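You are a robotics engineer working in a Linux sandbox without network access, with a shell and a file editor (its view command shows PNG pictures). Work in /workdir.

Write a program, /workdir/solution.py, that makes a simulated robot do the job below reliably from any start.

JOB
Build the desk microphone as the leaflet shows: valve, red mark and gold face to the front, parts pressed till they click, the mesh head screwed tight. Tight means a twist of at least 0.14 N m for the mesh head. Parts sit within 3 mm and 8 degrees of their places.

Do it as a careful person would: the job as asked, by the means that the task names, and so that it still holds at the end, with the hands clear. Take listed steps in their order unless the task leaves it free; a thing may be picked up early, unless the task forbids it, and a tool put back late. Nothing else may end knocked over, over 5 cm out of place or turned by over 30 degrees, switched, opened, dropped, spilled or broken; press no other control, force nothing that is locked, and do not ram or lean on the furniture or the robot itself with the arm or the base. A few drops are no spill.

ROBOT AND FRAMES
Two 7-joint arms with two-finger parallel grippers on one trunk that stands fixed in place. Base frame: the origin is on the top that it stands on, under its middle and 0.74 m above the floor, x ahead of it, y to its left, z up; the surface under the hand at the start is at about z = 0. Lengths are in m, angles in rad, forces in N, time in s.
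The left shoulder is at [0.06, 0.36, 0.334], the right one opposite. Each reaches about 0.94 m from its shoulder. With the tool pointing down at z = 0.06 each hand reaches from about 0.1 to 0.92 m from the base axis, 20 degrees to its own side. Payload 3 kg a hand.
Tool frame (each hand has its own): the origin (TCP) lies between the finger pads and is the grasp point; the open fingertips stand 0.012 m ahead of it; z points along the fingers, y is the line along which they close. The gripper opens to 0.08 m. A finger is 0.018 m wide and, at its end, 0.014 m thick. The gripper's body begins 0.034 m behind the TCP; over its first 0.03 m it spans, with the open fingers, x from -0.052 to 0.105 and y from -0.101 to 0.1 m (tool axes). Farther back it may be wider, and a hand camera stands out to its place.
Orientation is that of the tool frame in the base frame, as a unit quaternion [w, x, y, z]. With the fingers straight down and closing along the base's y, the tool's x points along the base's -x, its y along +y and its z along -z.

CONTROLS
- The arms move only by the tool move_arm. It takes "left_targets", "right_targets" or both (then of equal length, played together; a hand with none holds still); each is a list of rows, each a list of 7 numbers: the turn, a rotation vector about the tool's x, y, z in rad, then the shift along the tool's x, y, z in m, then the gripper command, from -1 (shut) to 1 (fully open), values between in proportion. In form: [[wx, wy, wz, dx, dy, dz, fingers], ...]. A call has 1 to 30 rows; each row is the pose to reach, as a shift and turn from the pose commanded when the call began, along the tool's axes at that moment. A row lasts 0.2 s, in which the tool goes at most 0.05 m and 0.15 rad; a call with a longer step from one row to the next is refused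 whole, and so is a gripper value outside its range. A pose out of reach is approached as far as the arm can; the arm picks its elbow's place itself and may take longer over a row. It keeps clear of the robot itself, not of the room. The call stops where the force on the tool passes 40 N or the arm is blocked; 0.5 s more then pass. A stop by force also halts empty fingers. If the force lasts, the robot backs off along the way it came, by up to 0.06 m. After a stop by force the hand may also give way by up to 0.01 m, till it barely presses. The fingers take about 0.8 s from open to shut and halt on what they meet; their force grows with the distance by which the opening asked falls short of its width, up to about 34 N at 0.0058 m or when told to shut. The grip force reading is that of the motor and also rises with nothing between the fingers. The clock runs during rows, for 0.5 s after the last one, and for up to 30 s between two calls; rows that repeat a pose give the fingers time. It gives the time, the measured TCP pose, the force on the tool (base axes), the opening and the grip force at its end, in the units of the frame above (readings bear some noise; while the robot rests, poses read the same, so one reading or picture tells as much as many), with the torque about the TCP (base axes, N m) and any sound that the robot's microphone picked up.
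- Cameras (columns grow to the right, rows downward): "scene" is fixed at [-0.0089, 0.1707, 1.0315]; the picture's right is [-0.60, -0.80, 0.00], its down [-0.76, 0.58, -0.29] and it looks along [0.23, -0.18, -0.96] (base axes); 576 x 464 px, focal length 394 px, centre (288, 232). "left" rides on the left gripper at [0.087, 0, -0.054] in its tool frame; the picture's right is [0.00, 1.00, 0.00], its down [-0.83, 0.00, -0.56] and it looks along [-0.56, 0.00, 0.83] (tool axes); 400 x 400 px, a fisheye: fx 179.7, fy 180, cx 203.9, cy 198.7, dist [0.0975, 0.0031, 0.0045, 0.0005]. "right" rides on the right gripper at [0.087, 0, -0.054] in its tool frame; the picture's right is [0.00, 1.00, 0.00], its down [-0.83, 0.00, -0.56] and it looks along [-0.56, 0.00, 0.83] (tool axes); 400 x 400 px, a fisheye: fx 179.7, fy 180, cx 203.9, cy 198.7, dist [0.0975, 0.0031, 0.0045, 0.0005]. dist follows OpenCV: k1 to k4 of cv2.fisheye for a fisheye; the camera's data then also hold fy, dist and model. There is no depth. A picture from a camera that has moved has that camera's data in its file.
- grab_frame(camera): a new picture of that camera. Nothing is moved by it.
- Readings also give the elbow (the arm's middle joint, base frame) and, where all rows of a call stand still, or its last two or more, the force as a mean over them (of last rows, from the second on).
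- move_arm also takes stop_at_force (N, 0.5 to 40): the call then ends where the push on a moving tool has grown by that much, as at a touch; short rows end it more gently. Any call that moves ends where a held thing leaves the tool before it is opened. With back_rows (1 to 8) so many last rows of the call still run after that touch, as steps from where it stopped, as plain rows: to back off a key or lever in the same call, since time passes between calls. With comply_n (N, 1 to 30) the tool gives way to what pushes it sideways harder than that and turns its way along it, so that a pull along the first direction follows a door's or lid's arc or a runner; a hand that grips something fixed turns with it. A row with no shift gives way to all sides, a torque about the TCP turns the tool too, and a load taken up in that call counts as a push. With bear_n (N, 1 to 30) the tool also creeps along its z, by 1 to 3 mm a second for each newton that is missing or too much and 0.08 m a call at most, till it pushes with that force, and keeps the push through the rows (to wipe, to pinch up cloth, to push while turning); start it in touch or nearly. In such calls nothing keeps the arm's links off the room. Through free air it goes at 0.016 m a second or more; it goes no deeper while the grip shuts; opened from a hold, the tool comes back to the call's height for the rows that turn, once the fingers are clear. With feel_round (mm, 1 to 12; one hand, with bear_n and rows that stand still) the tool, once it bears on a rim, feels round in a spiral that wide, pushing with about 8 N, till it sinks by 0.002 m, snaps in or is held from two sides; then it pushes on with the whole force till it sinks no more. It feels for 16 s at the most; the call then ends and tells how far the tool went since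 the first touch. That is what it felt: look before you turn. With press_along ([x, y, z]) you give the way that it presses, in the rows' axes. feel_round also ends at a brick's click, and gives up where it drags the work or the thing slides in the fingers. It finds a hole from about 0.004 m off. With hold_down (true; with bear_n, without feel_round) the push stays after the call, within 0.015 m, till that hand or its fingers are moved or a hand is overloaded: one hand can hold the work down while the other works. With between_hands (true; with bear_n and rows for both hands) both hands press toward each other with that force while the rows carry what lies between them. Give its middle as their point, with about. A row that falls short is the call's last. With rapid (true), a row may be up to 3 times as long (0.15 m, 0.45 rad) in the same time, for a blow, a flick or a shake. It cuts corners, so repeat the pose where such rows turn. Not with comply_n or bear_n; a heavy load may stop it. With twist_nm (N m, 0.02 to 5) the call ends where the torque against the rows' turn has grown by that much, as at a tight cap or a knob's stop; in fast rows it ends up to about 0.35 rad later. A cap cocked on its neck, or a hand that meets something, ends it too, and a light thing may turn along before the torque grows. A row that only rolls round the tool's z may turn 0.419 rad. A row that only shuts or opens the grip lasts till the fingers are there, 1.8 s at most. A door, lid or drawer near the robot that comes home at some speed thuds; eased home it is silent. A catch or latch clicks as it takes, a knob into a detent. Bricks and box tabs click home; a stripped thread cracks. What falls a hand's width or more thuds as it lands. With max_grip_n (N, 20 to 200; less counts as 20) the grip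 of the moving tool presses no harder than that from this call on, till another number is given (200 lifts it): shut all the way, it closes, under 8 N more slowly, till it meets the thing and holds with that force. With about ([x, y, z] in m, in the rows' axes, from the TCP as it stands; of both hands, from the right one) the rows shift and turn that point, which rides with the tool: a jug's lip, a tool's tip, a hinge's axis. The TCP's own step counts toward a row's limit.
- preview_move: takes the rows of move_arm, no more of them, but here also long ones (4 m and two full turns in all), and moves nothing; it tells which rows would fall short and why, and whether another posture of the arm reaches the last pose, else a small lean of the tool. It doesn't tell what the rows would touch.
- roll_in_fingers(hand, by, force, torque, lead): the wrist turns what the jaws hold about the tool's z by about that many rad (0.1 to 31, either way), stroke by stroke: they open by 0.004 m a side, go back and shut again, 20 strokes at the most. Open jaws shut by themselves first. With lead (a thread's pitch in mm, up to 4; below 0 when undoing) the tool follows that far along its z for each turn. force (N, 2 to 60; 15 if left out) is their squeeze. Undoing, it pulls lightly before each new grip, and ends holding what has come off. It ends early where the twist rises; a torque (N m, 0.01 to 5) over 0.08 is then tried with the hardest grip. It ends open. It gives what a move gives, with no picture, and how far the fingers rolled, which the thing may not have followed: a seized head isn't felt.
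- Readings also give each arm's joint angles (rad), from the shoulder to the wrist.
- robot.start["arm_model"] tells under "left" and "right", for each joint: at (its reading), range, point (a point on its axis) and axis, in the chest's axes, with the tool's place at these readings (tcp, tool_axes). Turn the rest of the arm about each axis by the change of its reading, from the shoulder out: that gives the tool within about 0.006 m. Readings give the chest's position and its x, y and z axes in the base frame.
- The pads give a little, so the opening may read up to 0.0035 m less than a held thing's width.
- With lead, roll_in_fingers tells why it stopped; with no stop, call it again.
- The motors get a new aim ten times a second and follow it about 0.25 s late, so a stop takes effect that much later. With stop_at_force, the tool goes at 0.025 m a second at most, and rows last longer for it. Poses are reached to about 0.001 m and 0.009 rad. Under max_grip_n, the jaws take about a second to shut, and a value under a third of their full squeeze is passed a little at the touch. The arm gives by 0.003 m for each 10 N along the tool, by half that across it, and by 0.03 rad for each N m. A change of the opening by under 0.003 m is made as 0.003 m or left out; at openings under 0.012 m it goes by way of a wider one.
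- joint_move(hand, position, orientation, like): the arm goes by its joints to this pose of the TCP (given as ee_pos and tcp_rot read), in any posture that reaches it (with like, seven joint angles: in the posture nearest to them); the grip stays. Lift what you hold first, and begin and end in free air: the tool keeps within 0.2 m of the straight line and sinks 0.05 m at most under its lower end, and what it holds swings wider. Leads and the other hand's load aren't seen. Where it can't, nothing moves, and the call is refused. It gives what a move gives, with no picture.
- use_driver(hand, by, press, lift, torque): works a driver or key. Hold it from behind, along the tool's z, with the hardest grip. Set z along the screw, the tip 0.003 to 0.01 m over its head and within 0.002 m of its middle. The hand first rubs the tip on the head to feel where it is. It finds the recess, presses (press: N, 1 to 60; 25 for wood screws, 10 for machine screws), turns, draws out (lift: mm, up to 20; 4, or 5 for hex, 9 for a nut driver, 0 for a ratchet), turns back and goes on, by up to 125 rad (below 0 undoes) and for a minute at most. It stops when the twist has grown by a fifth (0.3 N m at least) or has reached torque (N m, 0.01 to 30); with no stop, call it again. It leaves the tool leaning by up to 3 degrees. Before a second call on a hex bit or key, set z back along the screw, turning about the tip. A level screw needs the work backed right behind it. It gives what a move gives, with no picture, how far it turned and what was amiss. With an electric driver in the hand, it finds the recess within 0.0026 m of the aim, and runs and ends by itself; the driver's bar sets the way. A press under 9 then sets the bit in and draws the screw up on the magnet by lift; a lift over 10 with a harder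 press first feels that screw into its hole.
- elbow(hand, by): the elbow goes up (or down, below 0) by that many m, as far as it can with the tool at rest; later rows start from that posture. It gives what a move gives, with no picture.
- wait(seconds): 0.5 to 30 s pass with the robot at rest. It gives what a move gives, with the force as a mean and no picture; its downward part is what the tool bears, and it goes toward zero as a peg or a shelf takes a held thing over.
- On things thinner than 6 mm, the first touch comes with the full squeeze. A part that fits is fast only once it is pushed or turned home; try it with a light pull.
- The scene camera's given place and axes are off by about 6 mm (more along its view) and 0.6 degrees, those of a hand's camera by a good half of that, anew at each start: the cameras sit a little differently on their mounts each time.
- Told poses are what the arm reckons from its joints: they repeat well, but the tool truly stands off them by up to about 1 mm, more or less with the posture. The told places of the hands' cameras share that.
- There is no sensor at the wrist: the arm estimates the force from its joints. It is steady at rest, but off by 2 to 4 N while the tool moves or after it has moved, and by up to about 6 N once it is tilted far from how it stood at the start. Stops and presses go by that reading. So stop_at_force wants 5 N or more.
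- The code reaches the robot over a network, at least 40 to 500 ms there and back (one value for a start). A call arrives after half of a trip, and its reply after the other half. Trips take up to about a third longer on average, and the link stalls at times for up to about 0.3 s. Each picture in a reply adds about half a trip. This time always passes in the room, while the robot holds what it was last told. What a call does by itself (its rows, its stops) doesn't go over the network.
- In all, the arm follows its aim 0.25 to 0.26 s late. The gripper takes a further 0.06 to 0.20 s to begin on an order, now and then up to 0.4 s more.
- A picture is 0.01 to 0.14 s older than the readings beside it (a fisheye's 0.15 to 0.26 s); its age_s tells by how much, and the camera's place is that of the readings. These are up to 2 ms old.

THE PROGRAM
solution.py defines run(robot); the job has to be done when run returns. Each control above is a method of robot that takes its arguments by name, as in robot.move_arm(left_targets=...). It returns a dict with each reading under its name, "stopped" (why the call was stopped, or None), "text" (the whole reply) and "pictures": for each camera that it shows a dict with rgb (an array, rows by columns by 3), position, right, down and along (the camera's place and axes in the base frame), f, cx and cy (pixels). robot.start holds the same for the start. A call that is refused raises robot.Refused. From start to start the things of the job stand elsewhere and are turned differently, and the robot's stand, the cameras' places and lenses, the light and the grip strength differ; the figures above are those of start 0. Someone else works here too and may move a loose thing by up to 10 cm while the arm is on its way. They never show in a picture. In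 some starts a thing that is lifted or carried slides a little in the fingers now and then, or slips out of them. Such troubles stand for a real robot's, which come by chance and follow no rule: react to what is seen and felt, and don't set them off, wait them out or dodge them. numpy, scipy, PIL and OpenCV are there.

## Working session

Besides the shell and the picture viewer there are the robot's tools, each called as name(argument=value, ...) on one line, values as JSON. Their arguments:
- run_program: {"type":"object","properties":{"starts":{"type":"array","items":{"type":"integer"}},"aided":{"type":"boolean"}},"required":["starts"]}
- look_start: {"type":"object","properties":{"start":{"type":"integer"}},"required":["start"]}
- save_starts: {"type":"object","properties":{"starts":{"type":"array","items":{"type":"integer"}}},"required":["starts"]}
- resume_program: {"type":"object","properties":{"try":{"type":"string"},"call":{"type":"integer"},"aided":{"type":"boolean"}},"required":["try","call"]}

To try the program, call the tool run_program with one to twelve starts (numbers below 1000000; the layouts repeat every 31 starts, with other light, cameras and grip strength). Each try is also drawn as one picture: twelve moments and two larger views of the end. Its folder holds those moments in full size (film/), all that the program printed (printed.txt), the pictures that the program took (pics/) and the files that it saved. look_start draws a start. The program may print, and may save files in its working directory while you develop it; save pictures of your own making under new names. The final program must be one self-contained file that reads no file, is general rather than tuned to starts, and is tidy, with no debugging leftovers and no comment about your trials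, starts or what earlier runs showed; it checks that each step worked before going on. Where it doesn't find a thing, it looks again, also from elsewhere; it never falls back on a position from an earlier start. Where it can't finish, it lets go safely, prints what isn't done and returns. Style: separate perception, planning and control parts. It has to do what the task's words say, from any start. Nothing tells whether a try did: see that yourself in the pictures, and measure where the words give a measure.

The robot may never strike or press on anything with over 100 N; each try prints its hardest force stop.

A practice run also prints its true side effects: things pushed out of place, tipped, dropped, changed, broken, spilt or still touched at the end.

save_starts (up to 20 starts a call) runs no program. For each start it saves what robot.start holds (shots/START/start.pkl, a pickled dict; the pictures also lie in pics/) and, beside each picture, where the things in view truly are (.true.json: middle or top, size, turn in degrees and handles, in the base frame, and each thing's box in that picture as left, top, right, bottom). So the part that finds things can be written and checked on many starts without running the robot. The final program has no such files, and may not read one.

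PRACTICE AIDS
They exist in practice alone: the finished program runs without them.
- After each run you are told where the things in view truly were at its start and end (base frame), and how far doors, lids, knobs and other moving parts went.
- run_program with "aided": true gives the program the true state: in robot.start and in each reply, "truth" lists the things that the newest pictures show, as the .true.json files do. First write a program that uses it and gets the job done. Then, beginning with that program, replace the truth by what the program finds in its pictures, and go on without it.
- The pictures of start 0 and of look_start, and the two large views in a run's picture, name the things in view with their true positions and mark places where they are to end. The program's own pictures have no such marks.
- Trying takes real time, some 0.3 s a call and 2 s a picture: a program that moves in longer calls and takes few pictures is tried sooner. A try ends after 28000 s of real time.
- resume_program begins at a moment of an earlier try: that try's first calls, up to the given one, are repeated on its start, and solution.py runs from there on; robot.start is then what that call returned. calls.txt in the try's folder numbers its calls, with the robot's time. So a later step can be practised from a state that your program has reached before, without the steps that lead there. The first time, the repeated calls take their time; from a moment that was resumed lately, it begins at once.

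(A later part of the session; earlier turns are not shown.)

View /workdir/dev/m.png

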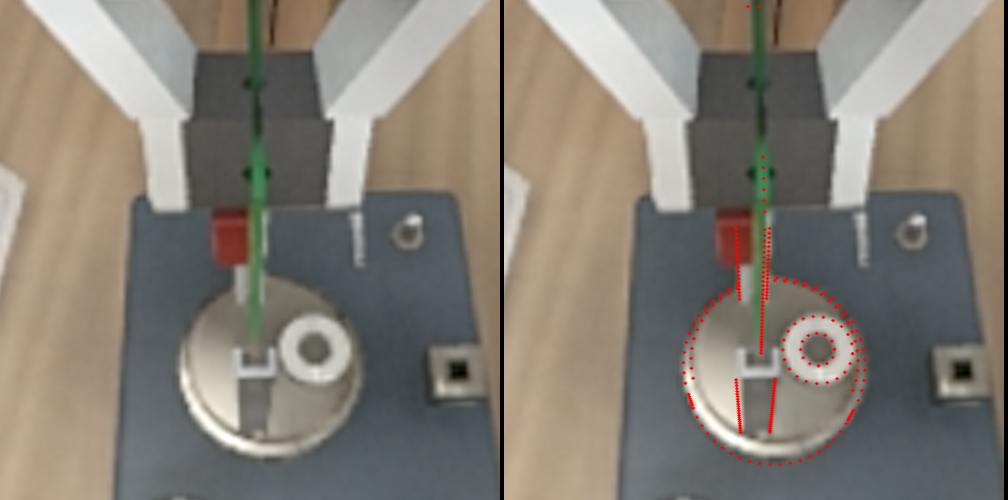

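```bash
cd /workdir && wc -l src/*.py && cat src/0_head.py src/1_geometry.py src/2_kit.py
```

```text
    27 src/0_head.py
   220 src/1_geometry.py
   156 src/2_kit.py
   295 src/3_perception.py
   451 src/4_planning.py
   148 src/5_control.py
   741 src/6_job.py
  2038 total
"""Builds the desk microphone of the leaflet with a two-armed robot.

The file has six parts:
  geometry    poses and simple solids
  the kit     shape, grip and seat of every part, in the leaflet's order
  perception  finds the parts in pictures and fits their shapes to the edges seen
  planning    arm postures, clearances, grips and routes
  control     the robot's calls, as moves of one hand
  the job     fetch, align, press and check, part by part

Lengths are in metres, except in the tables of solids, which are in millimetres.
A thing's own frame has its origin in the middle of its underside, x to its back and z up.
"""
import copy
import itertools
import math
from contextlib import suppress
from dataclasses import dataclass, field, replace
from functools import cached_property, partial

import cv2
import numpy as np
from scipy.spatial.transform import Rotation

MM = 1e-3
UP = np.array([0.0, 0.0, 1.0])
HANDS = ("left", "right")
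# ======================================================================================
# Geometry
# ======================================================================================

def pose(position=(0, 0, 0), turn=(0, 0, 0)):
    """A 4 x 4 pose from a position and a rotation vector."""
    matrix = np.eye(4)
    matrix[:3, :3] = Rotation.from_rotvec(turn).as_matrix()
    matrix[:3, 3] = position
    return matrix


def standing(x, y, yaw=0.0, z=0.0):
    return pose((x, y, z), (0, 0, yaw))


def raised(matrix, height):
    return pose(UP * height) @ matrix


def nudged(matrix, change):
    """The pose shifted by change[:3] and turned about its origin by change[3:], in outer axes."""
    result = pose(turn=change[3:]) @ matrix
    result[:3, 3] = matrix[:3, 3] + change[:3]
    return result


def between(start, goal, share):
    """The pose at a share of the straight way from start to goal."""
    return nudged(start, share * np.concatenate([(goal - start)[:3, 3], turn_of(goal @ inverse(start))]))


def inverse(matrix):
    return np.linalg.inv(matrix)


def carried(matrix, points):
    return points @ matrix[:3, :3].T + matrix[:3, 3]


def turn_of(matrix):
    return Rotation.from_matrix(matrix[:3, :3]).as_rotvec()


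def yaw_of(matrix):
    return math.atan2(matrix[1, 0], matrix[0, 0])


def lean_of(matrix):
    return math.acos(np.clip(matrix[2, 2], -1, 1))


def upright(matrix, height=0.0):
    """The pose stood straight, turned about the point at that height on its z axis."""
    x, y, _ = carried(matrix, UP * height)
    return standing(x, y, yaw_of(matrix), matrix[2, 3])


def wrapped(angle):
    return (angle + math.pi) % (2 * math.pi) - math.pi


def length(vectors):
    return np.linalg.norm(vectors, axis=-1)


def unit(vectors):
    return vectors / (length(vectors)[..., None] + 1e-12)


def excess_distance(excess):
    """Signed distance from a solid, given how far points lie beyond each pair of its faces."""
    return length(np.maximum(excess, 0)) + np.minimum(excess.max(-1), 0)


def slab_span(start, step, half):
    """The stretch of the lines start + t * step that lies within +-half."""
    step = np.where(np.abs(step) < 1e-12, 1e-12, step)
    ends = (-half - start) / step, (half - start) / step
    return np.minimum(*ends), np.maximum(*ends)


def circle_span(start, step, radius):
    """The stretch of the plane lines start + t * step that lies within a circle."""
    a = (step ** 2).sum(-1) + 1e-18
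    middle = -(start * step).sum(-1) / a
    square = middle ** 2 - ((start ** 2).sum(-1) - radius ** 2) / a
    half = np.sqrt(np.maximum(square, 0))
    return middle - half, middle + half


class Solid:
    def moved(self, change):
        solid = copy.copy(self)
        solid.pose = change @ self.pose
        return solid


class Round(Solid):
    """A cylinder or tube from z0 to z1 along the z of its frame, its top rim rounded by bevel.

    show names the edges that pictures show well: t top rim, b bottom rim, s sides, h upper rim
    of the hole. With o, only those stretches of the rims count that lie on the outline.
    """

    def __init__(self, x, y, z0, z1, radius, hole=0, bevel=0, show="", frame=np.eye(4)):
        self.pose = frame @ pose((x * MM, y * MM, (z0 + z1) / 2 * MM))
        self.half, self.radius, self.hole = (z1 - z0) / 2 * MM, radius * MM, hole * MM
        self.bevel, self.show = bevel * MM, show
        self.extent = np.array([self.radius, self.radius, self.half])

    def distance(self, points):
        points = (points - self.pose[:3, 3]) @ self.pose[:3, :3]
        reach = np.hypot(points[..., 0], points[..., 1]) - self.radius
        return excess_distance(np.stack([reach, np.abs(points[..., 2]) - self.half], -1))

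    def hides(self, points, eye, grow):
        start = (points - self.pose[:3, 3]) @ self.pose[:3, :3]
        step = (eye - points) @ self.pose[:3, :3]
        grow -= 0.3 * self.bevel
        near, far = circle_span(start[:, :2], step[:, :2], self.radius + grow)
        low, high = slab_span(start[:, 2], step[:, 2], max(self.half + grow, 0))
        near, far = np.maximum(np.maximum(near, low), 0), np.minimum(np.minimum(far, high), 1)
        if not self.hole:
            return near < far
        hole_near, hole_far = circle_span(start[:, :2], step[:, :2], self.hole - grow)
        return (near < far) & ((near < hole_near) | (far > hole_far))

    def edges(self, eye, spacing):
        """Points on the edges as seen from eye, and the edges' directions there."""
        eye = (eye - self.pose[:3, 3]) @ self.pose[:3, :3]
        points, directions = [np.zeros((0, 3))], [np.zeros((0, 3))]
        rims = {"t": (1, self.radius, self.bevel), "b": (-1, self.radius, 0), "h": (1, self.hole, 0)}
        for end, radius, bevel in (rims[name] for name in self.show if name in rims):
            angle = np.linspace(0, 2 * math.pi, max(12, int(2 * math.pi * radius / spacing)), endpoint=False)
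            radial = np.stack([np.cos(angle), np.sin(angle), 0 * angle], 1)
            core, along = radial * (radius - bevel) + UP * end * (self.half - bevel), np.cross(UP, radial)
            outward = unit(np.cross(along, eye - core))
            outward *= np.sign((outward * (radial + UP * end)).sum(1))[:, None]
            kept = ((outward * radial).sum(1) > 0) & (outward[:, 2] * end > 0) | ("o" not in self.show)
            points.append((core + outward * bevel)[kept])
            directions.append(along[kept])
        if "s" in self.show and length(eye[:2]) > 1.2 * self.radius:
            heights = (spread(self.half - self.bevel / 2, spacing) - self.bevel / 2)[:, None] * UP
            for side in (1, -1):
                angle = math.atan2(eye[1], eye[0]) + side * math.acos(self.radius / length(eye[:2]))
                points.append(heights + self.radius * np.array([math.cos(angle), math.sin(angle), 0]))
                directions.append(np.tile(UP, (len(heights), 1)))
        return carried(self.pose, np.vstack(points)), np.vstack(directions) @ self.pose[:3, :3].T


class Block(Solid):
    """A box of given depth (x) and width (y) from z0 to z1, its edges rounded by bevel.

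    show names the edges that pictures show well: t top, b bottom, s upright ones.
    With o, only those of them count that lie on the box's outline.
    """

    def __init__(self, x, y, z0, z1, depth, width, bevel=0, show="", frame=np.eye(4)):
        self.pose = frame @ pose((x * MM, y * MM, (z0 + z1) / 2 * MM))
        self.half, self.bevel, self.show = np.array([depth, width, z1 - z0]) / 2 * MM, bevel * MM, show
        self.extent = self.half

    def distance(self, points):
        return excess_distance(np.abs((points - self.pose[:3, 3]) @ self.pose[:3, :3]) - self.half)

    def hides(self, points, eye, grow):
        start = (points - self.pose[:3, 3]) @ self.pose[:3, :3]
        half = np.maximum(self.half + grow - 0.3 * self.bevel, 0)
        near, far = slab_span(start, (eye - points) @ self.pose[:3, :3], half)
        return np.maximum(near.max(1), 0) < np.minimum(far.min(1), 1)

    def edges(self, eye, spacing):
        """Points on the edges as seen from eye, and the edges' directions there."""
        eye = (eye - self.pose[:3, 3]) @ self.pose[:3, :3]
        core = self.half - self.bevel
        points, directions = [np.zeros((0, 3))], [np.zeros((0, 3))]
        for along, (a, b) in enumerate(((1, 2), (0, 2), (0, 1))):
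            for side_a, side_b in ((1, 1), (1, -1), (-1, 1), (-1, -1)):
                faces_seen = int(side_a * eye[a] > self.half[a]) + int(side_b * eye[b] > self.half[b])
                name = "s" if along == 2 else "t" if side_b > 0 else "b"
                if name not in self.show or faces_seen == 0 or ("o" in self.show and faces_seen == 2):
                    continue
                direction = np.eye(3)[along]
                line = spread(core[along], spacing)[:, None] * direction
                line[:, a], line[:, b] = side_a * core[a], side_b * core[b]
                outward = unit(np.cross(direction, eye - line))
                outward *= np.sign(outward[:, a] * side_a + outward[:, b] * side_b)[:, None]
                points.append(line + outward * self.bevel)
                directions.append(np.tile(direction, (len(line), 1)))
        return carried(self.pose, np.vstack(points)), np.vstack(directions) @ self.pose[:3, :3].T


def spread(half, spacing):
    """Evenly spaced places within +-half that keep away from both ends."""
    count = max(1, round(2 * half / spacing))
    return np.linspace(-half, half, count + 2)[1:-1]


@dataclass
class Body:
    """Solids that move together."""
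    solids: list
    pose: np.ndarray = field(default_factory=lambda: np.eye(4))

    def distance(self, points):
        points = carried(inverse(self.pose), points)
        return np.min([solid.distance(points) for solid in self.solids], 0)

    def bounds(self):
        """The lowest and the highest corner of a box around the body, in the outer axes."""
        poses = [self.pose @ solid.pose for solid in self.solids]
        middles = np.array([place[:3, 3] for place in poses])
        halves = np.array([np.abs(place[:3, :3]) @ solid.extent for place, solid in zip(poses, self.solids)])
        return (middles - halves).min(0), (middles + halves).max(0)

    def hides(self, points, eye, grow):
        into = inverse(self.pose)
        points, eye = carried(into, points), carried(into, eye)
        return np.any([solid.hides(points, eye, grow) for solid in self.solids], 0)
# ======================================================================================
# The kit
# ======================================================================================

FACING = pose(turn=(0, math.pi / 2, 0))  # for solids whose axis runs from front to back
ANY_SIDE = tuple(range(0, 360, 15))
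BY_FACES = (90, 270)


@dataclass(frozen=True, eq=False)
class Thing:
    name: str
    solids: list                 # the first one gives its plan
    colour: tuple = ()           # light, warmth and greenness against the bench, each with its spread
    levels: tuple = (0,)         # heights at which that colour fills its plan (mm)
    keyed: bool = False          # whether its turn about z matters
    yaws: tuple = (0,)           # the turns in which its plan is looked for (degrees)
    turn_step: int = 360         # its plan looks the same after every such turn (degrees)

    def at(self, place):
        return Body(self.solids, place)


@dataclass(frozen=True)
class Hold:
    point: tuple                 # where the fingers hold a part (mm)
    width: float                 # its width there (mm)
    headings: tuple = ANY_SIDE   # from where the hand may come (degrees)

    @property
    def flat(self):
        """Whether the fingers meet flat faces, and so turn the part into line."""
        return len(self.headings) == 2


@dataclass(frozen=True, eq=False)
class Part(Thing):
    hold: Hold = None
    spare_holds: tuple = ()      # holds that only serve to fetch it out of a tight corner
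    seat: tuple = (0, 0, 0)      # its place when home, in the foot's frame (mm)
    entry: float = 0             # how far above the seat it meets what takes it (mm)
    base: Thing = None           # the part that takes it, if that is not the foot
    clicks: bool = True          # whether a latch takes it when it is home
    slot: tuple = ()             # its place in the rack's frame (mm), if it stands there
    lean: float = 0              # how far it leans back in that slot (rad)


BENCH_COLOUR = ((0.03, 0.2), (-0.01, 0.06), (0, 0.012))

FOOT = Thing(
    "foot",
    [Block(0, 0, 0, 28, 124.5, 151.7, bevel=4, show="to"), Round(38, 54, 27, 28.2, 16, show="t"),
     Round(38, 54, 28, 35, 6, show="sb"), Round(12, 0, 28, 38, 10.4, show="ts"), Block(12, 0, 38, 50, 10, 10),
     Block(-47, 0, 28, 44, 16, 16, show="t"), Round(-40, 54, 28, 44, 2.5), Round(-40, -54, 28, 44, 2.5)],
    colour=((-0.38, 0.3), (-0.57, 0.08), (-0.01, 0.015)), levels=(28,), keyed=True,
    yaws=tuple(range(-90, 90, 6)), turn_step=180)
LEAFLET = Thing(
    "leaflet",
    [Block(-82, 0, -1, 0, 29, 420), Block(70, 0, 0, 265, 50, 420),
     Block(1, 0, 0, 300, 2, 420, show="tbso", frame=pose((-96.5 * MM, 0, 0), (0, math.radians(28), 0)))],
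    colour=((0.25, 0.25), (-0.32, 0.06), (-0.02, 0.015)), keyed=True, yaws=tuple(range(-45, 46, 3)))
RACK = Thing("rack", [Block(0, 0, 0, 20, 48, 260, bevel=1, show="to")], keyed=True)

RING = Part(
    "damper ring",
    [Round(0, 0, 0, 9.7, 25.1, hole=11.6, show="tbsh")],
    colour=((-0.1, 0.35), (0.74, 0.25), (0.02, 0.04)), levels=(9,),
    hold=Hold((0, 0, 14), 50), seat=(12, 0, 28), entry=22, clicks=False)
CAN = Part(
    "transformer can",
    [Round(0, 0, 0, 31, 15), Round(0, 0, 31, 32, 14.1, show="t"), Round(0, 0, 12, 24, 15.15, show="tbs")],
    colour=((-0.1, 0.55), (-0.36, 0.12), (-0.025, 0.03)), levels=(31,),
    hold=Hold((0, 0, 24), 30), seat=(38, 54, 28.5), entry=8)
FRAME = Part(
    "frame",
    [Round(0, 0, 0, 18.5, 26.9, show="tbso"), Round(0, 0, 18, 22.7, 24.3, show="to"),
     Round(-12, 0, 22, 29.4, 9.9, hole=4.8, show="th"),
     Block(6, 19.5, 24, 82, 8, 5.5, show="so"), Block(6, -19.5, 24, 82, 8, 5.5, show="so")],
    colour=((-0.1, 0.45), (-0.25, 0.1), (0.005, 0.02)), levels=(22,), keyed=True, turn_step=10,
    hold=Hold((6, 0, 68), 45, (0, 180)), spare_holds=tuple(Hold((6, y, 68), 8, BY_FACES) for y in (19.5, -19.5)),
    seat=(12, 0, 38), entry=12)
BOARD = Part(
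    "green board",
    [Block(0, 0, 0, 56.3, 1.6, 39.7, show="tso"), Block(3.5, 0, 15, 35, 5.5, 27)],
    colour=((-0.85, 0.35), (-0.2, 0.3), (0.5, 0.17)), levels=(40,), keyed=True,
    hold=Hold((0, 0, 50), 1.6, BY_FACES), seat=(18, 0, 61), entry=60, base=FRAME, clicks=False,
    slot=(0, 95, 8), lean=0.06)
VALVE = Part(
    "glass valve",
    [Round(0, 0, 14, 44, 9.5, bevel=8, show="tso"), Round(0, 0, 7.7, 14.4, 9.5, show="tbs"), Round(0, 0, 0, 8, 4.5)],
    colour=((-0.25, 0.35), (-0.23, 0.12), (-0.02, 0.015)), levels=(30,),
    hold=Hold((0, 0, 36), 19), seat=(0, 0, 61), entry=7, base=FRAME, slot=(0, 30, 15))
SLEEVE = Part(
    "body sleeve",
    [Round(0, 0, 0, 69.9, 27.15, hole=25.05, show="tbsh")],
    colour=((-0.2, 0.3), (-0.08, 0.07), (0.025, 0.015)), levels=(5, 65),
    hold=Hold((0, 0, 58), 54), seat=(12, 0, 56), entry=64, base=FRAME, clicks=False)
PLATE = Part(
    "head plate",
    [Round(0, 0, 6.4, 16.5, 26.7, show="tbso"), Round(0, 0, 0, 6, 24.5), Round(0, 0, 15, 21.2, 23.5, show="t"),
     Block(0, 0, 20, 21.3, 4, 9, show="t"), Block(-17.5, 0, 20, 21.3, 9, 6.5, show="t")],
    colour=((-0.85, 0.35), (-0.41, 0.09), (-0.05, 0.025)), levels=(17,), keyed=True,
    hold=Hold((0, 0, 19), 54), spare_holds=(Hold((0, 0, 23), 54, tuple(range(0, 360, 5))),),
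    seat=(12, 0, 120), entry=6, base=SLEEVE)
CAPSULE = Part(
    "gold capsule",
    [Round(-33.6, 0, -6.1, 5.9, 15.9, show="tbs", frame=FACING),
     Round(-33.6, 0, -6.15, -6.1, 12.1, show="b", frame=FACING),
     Block(0, 0, 8, 18, 9.4, 15.4, show="so"), Block(0, 0, 0, 8, 3.6, 8.6)],
    colour=((-0.2, 0.45), (0.4, 0.3), (0.14, 0.08)), levels=(34,), keyed=True,
    hold=Hold((0, 0, 38), 12, BY_FACES), seat=(12, 0, 133), entry=8, base=PLATE, slot=(0, -25, 12))
HEAD = Part(
    "mesh head",
    [Round(0, 0, 9, 62.5, 26.2, bevel=11, show="tso"), Round(0, 0, 0, 8.6, 27.1, show="tbs")],
    colour=((-0.3, 0.45), (-0.3, 0.15), (-0.035, 0.015)), levels=(15, 52),
    hold=Hold((0, 0, 45), 54), seat=(12, 0, 139.7), entry=44, base=PLATE, clicks=False)
KNOBS = [Part(
    f"{label} knob",
    [Round(0, 0, 0, 16.6, 11.1, bevel=1.3, show="tbso"), Round(0, 0, 16, 17, 7.8, show="t")],
    colour=((0.15, 0.35), (0, 0.25), (0.07, 0.06)), levels=(16,),
    hold=Hold((0, 0, 16), 22), seat=(-40, y, 30), entry=14) for label, y in (("left", 54), ("right", -54))]
SCREEN = Part(
    "pop screen",
    [Round(-137.8, 0, -2.8, 2.8, 34.7, show="tbso", frame=FACING), Block(0, 0, 76.5, 103, 10.5, 12.5, show="sbo"),
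     Block(0, 0, 15, 17.5, 12, 12.5, show="t"), Block(0, 0, 0, 76, 3.6, 3.8, show="so")],
    colour=((-1.25, 0.35), (-0.33, 0.12), (-0.04, 0.025)), levels=(138,), keyed=True,
    hold=Hold((0, 0, 160), 5.5, BY_FACES), seat=(-47, 0, 29), entry=15, slot=(0, -100, 5))

STEPS = [RING, CAN, FRAME, BOARD, VALVE, SLEEVE, PLATE, CAPSULE, HEAD, *KNOBS, SCREEN]
HEAD_LEAD = 1.5 * MM / (2 * math.pi)  # how far the head sinks for each radian
RED_MARKS = np.array([(-17.5, 0, 21.4), (-26.9, 0, 11.5)]) * MM  # on the plate's top and on its rim

# The walls and the other jobs on the bench, in the frame of the rack, which is screwed down.
ROOM = [Block(85, -455, 0, 1500, 1500, 200), Block(515, 305, 0, 1500, 200, 2000), Round(-60, 748, 0, 70, 68),
        Block(-15, 955, 0, 200, 400, 200), Block(285, 925, 0, 270, 300, 300)]

MAST = Body([Round(0, 0, 0, 85, 45), Round(-15, 0, 0, 1100, 22, frame=pose(turn=(0, -0.1, 0)))])
MAST_BRACKET = Body([Block(-15, 0, 87, 105, 170, 54)])
ARM_BASES = Body([solid for y in (360, -360) for solid in (Round(60, y, 0, 333, 70), Block(15, y, 0, 60, 190, 180))])
ARM_GUARDS = Body([Round(60, y, 0, 152, 106) for y in (360, -360)])  # the robot keeps its hands out of these
ROBOT_BODY = [MAST, MAST_BRACKET, ARM_BASES]
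CAMERA = pose((0.087, 0, -0.054)) @ pose(turn=(0, -math.radians(34), 0)) @ pose(turn=(0, 0, math.pi / 2))


def gripper_solids(gap):
    side = gap / 2 / MM
    return [Block(0, 0, -100, -34, 44, 204)] + [
        Block(0, sign * (side + out), z0, z1, depth, width) for sign in (1, -1)
        for out, z0, z1, depth, width in ((7, -8, 12, 18, 14), (15, -34, -6, 21, 24))]


def finger_pads(gap):
    """The dark pads as the hand's camera shows them; their rounded inner faces give no edges."""
    side = gap / 2 / MM
    return [solid for sign in (1, -1) for solid in (
        Block(0, sign * (side + 4.31), -4.53, 9.18, 18.8, 8.62, show="tbso"), Block(0, sign * side, -7, 13, 22, 1))]
```

```bash
cd /workdir && cat src/3_perception.py
```

```text
# ======================================================================================
# Perception
# ======================================================================================

GRID_STEP = 3 * MM
BENCH_GRID = np.dstack(np.meshgrid(np.arange(0, 0.72, GRID_STEP), np.arange(-0.62, 0.46, GRID_STEP), [0], indexing="ij"))


class View:
    """A picture and its camera. mount takes the camera's told pose to its true one."""

    def __init__(self, picture, mount=np.eye(4), blockers=()):
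        axes = np.column_stack([picture["right"], picture["down"], picture["along"]])
        self.pose = pose(picture["position"], Rotation.from_matrix(axes).as_rotvec()) @ mount
        self.picture, self.mount, self.blockers = picture, mount, list(blockers)
        self.focal = np.array([picture["f"], picture.get("fy", picture["f"])])
        self.centre = np.array([picture["cx"], picture["cy"]])
        self.lens = np.array(picture["dist"]) if picture.get("model") == "fisheye" else None
        self.rgb = np.asarray(picture["rgb"], np.float32) / 255
        self.tones = cv2.GaussianBlur(np.sqrt(self.rgb + 0.01) * 255, (0, 0), 0.7)

    @property
    def eye(self):
        return self.pose[:3, 3]

    def behind(self, bodies):
        """The same view with more bodies in the way."""
        view = copy.copy(self)
        view.blockers = self.blockers + list(bodies)
        return view

    def remounted(self, correction):
        return View(self.picture, self.mount @ correction, self.blockers)

    @cached_property
    def colours(self):
        """Light, warmth and greenness of each pixel, less those of the bench."""
        red, green, blue = cv2.split(np.log(cv2.GaussianBlur(self.rgb, (0, 0), 0.8) + 0.03))
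        colours = cv2.merge([(red + green + blue) / 3, red - blue, green - (red + blue) / 2])
        pixels = self.project(BENCH_GRID[40:150:4, 80:320:4].reshape(-1, 3))
        bench = sample(colours, pixels[self.covers(pixels)][None])[0]
        return colours - np.median(bench[bench[:, 1] >= np.median(bench[:, 1])], 0)

    @cached_property
    def bench_weights(self):
        """How much the view counts at each point of the bench's grid."""
        coarse = BENCH_GRID[2::4, 2::4] + UP * 0.03
        seen = self.sees(coarse.reshape(-1, 3)).reshape(coarse.shape[:2])
        return cv2.resize(seen / length(coarse - self.eye) ** 2, BENCH_GRID.shape[1::-1])

    def likeness(self, colour):
        """For each pixel, the chance that it shows this colour rather than the bench or anything else."""
        def density(colour):
            mean, spread = np.array(colour, np.float32).T
            return np.exp(-0.5 * (((self.colours - mean) / spread) ** 2).sum(-1)) / spread.prod()
        own = density(colour)
        return own / (own + density(BENCH_COLOUR) + 10)

    def project(self, points, camera=None):
        camera = self.pose if camera is None else camera
        local = (points - camera[:3, 3]) @ camera[:3, :3]
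        if self.lens is None:
            return self.centre + self.focal * local[..., :2] / np.maximum(local[..., 2:], 1e-6)
        radius = length(local[..., :2]) + 1e-12
        angle = np.arctan2(radius, local[..., 2])
        bent = angle * (1 + np.polyval([*self.lens[::-1], 0], angle ** 2))
        return self.centre + self.focal * local[..., :2] * (bent / radius)[..., None]

    def covers(self, pixels):
        size = np.array(self.rgb.shape[1::-1])
        inside = ((pixels > 3) & (pixels < size - 4)).all(-1)
        return inside if self.lens is None else inside & (length(pixels - self.centre) < 205)

    def sees(self, points, own=()):
        """Which points are in the picture, clear of the blockers and not behind the bodies they lie on."""
        seen = self.covers(self.project(points))
        for body, grow in [(body, 1.5 * MM) for body in self.blockers] + [(body, -0.15 * MM) for body in own]:
            seen &= ~body.hides(points, self.eye, grow)
        return seen

    def outline(self, body, spacing=4):
        """The body's visible edges, a point every few pixels: points and directions in its own frame."""
        eye = carried(inverse(body.pose), self.eye)
        edges = [solid.edges(eye, spacing * length(eye - solid.pose[:3, 3]) / self.focal[0])
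                 for solid in body.solids if solid.show]
        points, directions = (np.vstack(column) for column in zip(*edges))
        seen = self.sees(carried(body.pose, points), [body])
        return points[seen], directions[seen]

    def normals(self, points, directions):
        along = unit(self.project(points + 0.1 * MM * directions) - self.project(points))
        return np.stack([-along[..., 1], along[..., 0]], -1)

    def nearest_edges(self, pixels, normals, reach):
        """The strongest edge within reach of each pixel along its normal, and a weight for it."""
        steps = np.arange(-reach - 1, reach + 1.01, 0.25)
        lines = pixels[:, None] + normals[:, None] * steps[:, None]
        aside = normals[:, None, ::-1] * (1, -1)
        tones = sum(sample(self.tones, lines + k * aside, cv2.INTER_CUBIC) for k in (-1, 0, 1)) / 3
        slope, steps = length(tones[:, 4:] - tones[:, :-4]), steps[3:-3]
        before, here, after = slope[:, :-2], slope[:, 1:-1], slope[:, 2:]
        merit = np.where((here >= before) & (here > after), here * np.exp(-(steps / reach) ** 2), 0)
        best = np.arange(len(pixels)), merit.argmax(1)
        curvature = np.minimum(before[best] - 2 * here[best] + after[best], -1e-6)
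        offset = steps[best[1]] + np.clip(0.125 * (before[best] - after[best]) / curvature, -0.25, 0.25)
        return pixels + normals * offset[:, None], np.clip((here[best] - 3) / 9, 0, 1) * (merit[best] > 0)


def sample(image, pixels, method=cv2.INTER_LINEAR):
    """The image's values at a two-dimensional array of pixels."""
    return cv2.remap(image, pixels.astype(np.float32), None, method, borderMode=cv2.BORDER_REPLICATE)


@dataclass
class Fit:
    pose: np.ndarray
    mount: np.ndarray   # further correction of the camera's pose
    support: float      # share of the visible edge points that the pictures bear out
    count: int          # number of visible edge points


def freedom(x=0.0, y=0.0, z=0.0, roll=0.0, pitch=0.0, yaw=0.0, axes=np.eye(4)):
    """How far a pose may well be off: one row for each way in which it may shift or turn."""
    rows = np.diag([x, y, z, roll, pitch, yaw]) @ np.kron(np.eye(2), axes[:3, :3].T)
    return rows[rows.any(1)]


def fit(views, body, free, mount_free=freedom(), reaches=(4, 3, 2, 1.5, 1.5), marks=()):
    """Moves a body, and the camera on its mount, until the body's edges meet those in the views.

    marks are further pairs of a view and a body in it whose place is known.
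    """
    amounts = np.zeros(len(free) + len(mount_free))

    def arranged(amounts):
        mount = amounts[len(free):] @ mount_free
        return nudged(body.pose, amounts[:len(free)] @ free), pose(mount[:3], mount[3:])

    def misfit(amounts):
        place, mount = arranged(amounts)
        return np.concatenate([
            ((view.project(carried(place if shape is body else shape.pose, points), view.pose @ mount) - found)
             * normals).sum(1) for view, shape, points, found, normals, _ in matches])

    for reach in reaches:
        (place, mount), matches = arranged(amounts), []
        for view, shape in [(view, body) for view in views] + list(marks):
            seen_as = view.pose @ inverse(view.pose @ mount) @ (place if shape is body else shape.pose)
            points, directions = view.outline(Body(shape.solids, seen_as))
            if len(points):
                outer = carried(seen_as, points)
                normals = view.normals(outer, directions @ seen_as[:3, :3].T)
                found, weights = view.nearest_edges(view.project(outer), normals, reach)
                matches.append((view, shape, points, found, normals, weights))
        if not matches:
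            return Fit(body.pose, np.eye(4), 0.0, 0)
        errors, weights = misfit(amounts), np.concatenate([match[-1] for match in matches])
        slopes = np.column_stack([(misfit(amounts + step) - errors) / 0.01 for step in 0.01 * np.eye(len(amounts))])
        change = np.zeros_like(amounts)
        for _ in range(8):
            trust = weights / (1 + ((errors + slopes @ change) / (0.3 * reach)) ** 2)
            change = -np.linalg.solve(slopes.T @ (slopes * trust[:, None]) + np.eye(len(amounts)),
                                      slopes.T @ (trust * errors) + amounts)
        amounts = amounts + change
    borne_out = (np.abs(misfit(amounts)) < 0.9) * np.minimum(2 * weights, 1)
    return Fit(*arranged(amounts), float(borne_out.sum() / (len(weights) + 5)), len(weights))


def fit_mount(views, foot, pads):
    """Fits the foot and the camera's mount together, to views from several sides and the finger pads in them."""
    free, loose = freedom(4 * MM, 4 * MM, yaw=0.03), freedom(4 * MM, 4 * MM, 4 * MM, 0.007, 0.007, 0.007)
    mount = np.eye(4)
    for solids, reaches, known in ((FOOT.solids[:1], (12, 8, 6, 4, 3), []), (FOOT.solids, (3, 2, 1.5, 1.5), []),
                                   (FOOT.solids, (4, 3, 2, 1.5, 1.5), pads)):
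        marks = [(View(view.picture, view.mount @ mount), body) for view, body in zip(views, known)]
        found = fit([view.remounted(mount) for view in views], Body(solids, foot), free, loose, reaches, marks)
        foot, mount = found.pose, mount @ found.mount
    return replace(found, mount=mount)


def colour_map(views, thing):
    """Over the bench's grid, how much the views show of a thing's colour at its levels."""
    total, weights = np.zeros(BENCH_GRID.shape[:2]), np.ones(BENCH_GRID.shape[:2])
    for view in views:
        likeness = view.likeness(thing.colour)
        for level in thing.levels:
            total += view.bench_weights * sample(likeness, view.project(BENCH_GRID + UP * level * MM))
            weights += view.bench_weights
    return total / weights


def plan_filter(thing, yaw):
    """A filter for colour maps: the mean over the thing's plan less that over a band around it."""
    plan = thing.solids[0]
    count = int((length(plan.extent) + length(plan.pose[:2, 3])) / GRID_STEP) + 5
    steps = np.arange(-count, count + 1) * GRID_STEP
    points = np.dstack(np.meshgrid(steps, steps, [plan.pose[2, 3]], indexing="ij"))
    distance = Body([plan], standing(0, 0, yaw)).distance(points)
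    inside, band = distance < 1 * MM, (distance > 3 * MM) & (distance < 12 * MM)
    return inside / inside.sum() - band / band.sum()


def colour_peaks(views, thing, others, count):
    """The likeliest places of a standing thing by its colour, clear of the other bodies: (score, pose)."""
    picture, yaws = colour_map(views, thing), np.radians(thing.yaws)
    scores = np.array([cv2.filter2D(picture, -1, plan_filter(thing, yaw)) for yaw in yaws])
    best = scores.max(0)
    rows, columns = np.nonzero((best == cv2.dilate(best, np.ones((7, 7)))) & (best > 0.05))
    peaks = sorted(((best[i, j], standing(*BENCH_GRID[i, j, :2], yaws[scores[:, i, j].argmax()]))
                    for i, j in zip(rows, columns)), key=lambda peak: -peak[0])
    room = 0.5 * thing.solids[0].extent[:2].min()
    hole = getattr(thing.solids[0], "hole", 0)
    others = [body for body in others if body.solids[0].extent[:2].max() > hole]  # a tube may stand over a small thing
    return [(score, place) for score, place in peaks[:40]
            if all(body.distance(place[:3, 3] + UP * 8 * MM) > room for body in others)][:count]


def nearest_views(views, body, count=4):
    """The best views of a body, all from one camera: the two arms differ a little in where they think they are."""
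    middle = np.mean(body.bounds(), 0)
    seeing = [view for view in views if view.sees(middle[None])[0]] or views
    seeing = sorted(seeing, key=lambda view: length(view.eye - middle))
    return [view for view in seeing if view.picture["camera"] == seeing[0].picture["camera"]][:count]


def marked_turn(views, place):
    """The plate's pose turned to where its red marks show, or None if they do not."""
    yaws = np.radians(np.arange(0, 360, 2))
    marks = np.vstack([carried(place @ standing(0, 0, yaw), RED_MARKS) for yaw in yaws])
    total, seen = np.zeros(len(marks)), np.zeros(len(marks))
    for view in views:
        visible = view.sees(marks, [PLATE.at(place)])
        redness = sample(view.colours, view.project(marks)[None])[0] @ (0, 1, -2)
        total, seen = total + visible * np.maximum(redness, 0), seen + visible
    redness = (total / np.maximum(seen, 1)).reshape(len(yaws), -1).sum(1)
    log('   redness', float(redness.max()))  #DEV
    if redness.max() < 0.8:
        return None
    peak = yaws[np.convolve(np.tile(redness, 3), np.ones(9), "same")[len(yaws):-len(yaws)].argmax()]
    offsets = wrapped(yaws - peak)
    weights = np.maximum(redness - 0.4 * redness.max(), 0) * (np.abs(offsets) < 0.4)
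    return place @ standing(0, 0, peak + weights @ offsets / (weights.sum() + 1e-9))


def best_turn(views, thing, place):
    """The pose turned about its upright axis the way that suits the pictures best."""
    if thing is PLATE:
        return place if (turned := marked_turn(views, place)) is None else turned
    fits = [fit(views, thing.at(place @ standing(0, 0, yaw)), freedom(2 * MM, 2 * MM, yaw=0.1), reaches=(3, 2))
            for yaw in np.radians(np.arange(0, 360, thing.turn_step))]
    return max(fits, key=lambda found: found.support).pose


def settled(views, thing, place):
    """The fit of a thing that stands roughly at a place, turned any way."""
    views, free = nearest_views(views, thing.at(place)), freedom(5 * MM, 5 * MM, yaw=0.05 * thing.keyed)
    unturned = Body(thing.solids[:2] if thing is FRAME else thing.solids, place)
    place = fit(views, unturned, free, reaches=(8, 6, 4, 3)).pose
    return fit(views, thing.at(best_turn(views, thing, place)), free, reaches=(3, 2, 1.5))


def fit_held(view, load, tool):
    """The fit of a held body, in the tool's frame. It may have slid down the pads or turned between them."""
    solids = [solid.moved(load.pose) for solid in load.solids]
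    best = fit([view], Body(solids, tool), freedom(1 * MM, 0.3 * MM, 0.7 * MM, 0.002, 0.008, 0.002, axes=tool))
    loose = freedom(3 * MM, 0.3 * MM, 3 * MM, 0.002, 0.05, 0.002, axes=tool)
    slid = max((fit([view], Body(solids, raised(tool, -drop) @ pose(turn=(0, turn, 0))), loose)
                for drop in (0, 4 * MM, 8 * MM) for turn in (0, 0.1, -0.1)), key=lambda found: found.support)
    log('   held', inverse(tool) @ best.pose, best.support, best.count, 'slid', inverse(tool) @ slid.pose, slid.support)  #DEV
    best.pose = inverse(tool) @ best.pose @ load.pose
    return best


def in_slot(part, rack):
    return rack @ pose(np.array(part.slot) * MM)


def search_rack(views, others):
    """Finds the rack by the green board in it. Returns the best fit of the two with the screen, or None."""
    solids = list(RACK.solids)
    for part in (BOARD, CAPSULE, SCREEN):
        solids += [solid.moved(in_slot(part, np.eye(4))) for solid in part.solids]
    places = [standing(*(place[:2, 3] - np.array(BOARD.slot[:2]) * MM))
              for _, place in colour_peaks(views, BOARD, others, 4)]
    fits = [fit(nearest_views(views, rack), rack, freedom(8 * MM, 8 * MM, yaw=0.003), reaches=(8, 6, 4, 3, 2))
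            for rack in (Body(solids, place) for place in places)]
    return max(fits, key=lambda found: found.support, default=None)


def search(views, thing, others):
    """Looks for a thing standing anywhere on the bench. Returns the best fit, or None."""
    peaks = colour_peaks(views, thing, others, 5)
    fits = [(settled(views, thing, place), score) for score, place in peaks if score > 0.45 * peaks[0][0]]
    for found, score in fits: found.colour = score  #DEV
    return max(fits, key=lambda pair: pair[0].support + 0.5 * pair[1])[0] if fits else None
```

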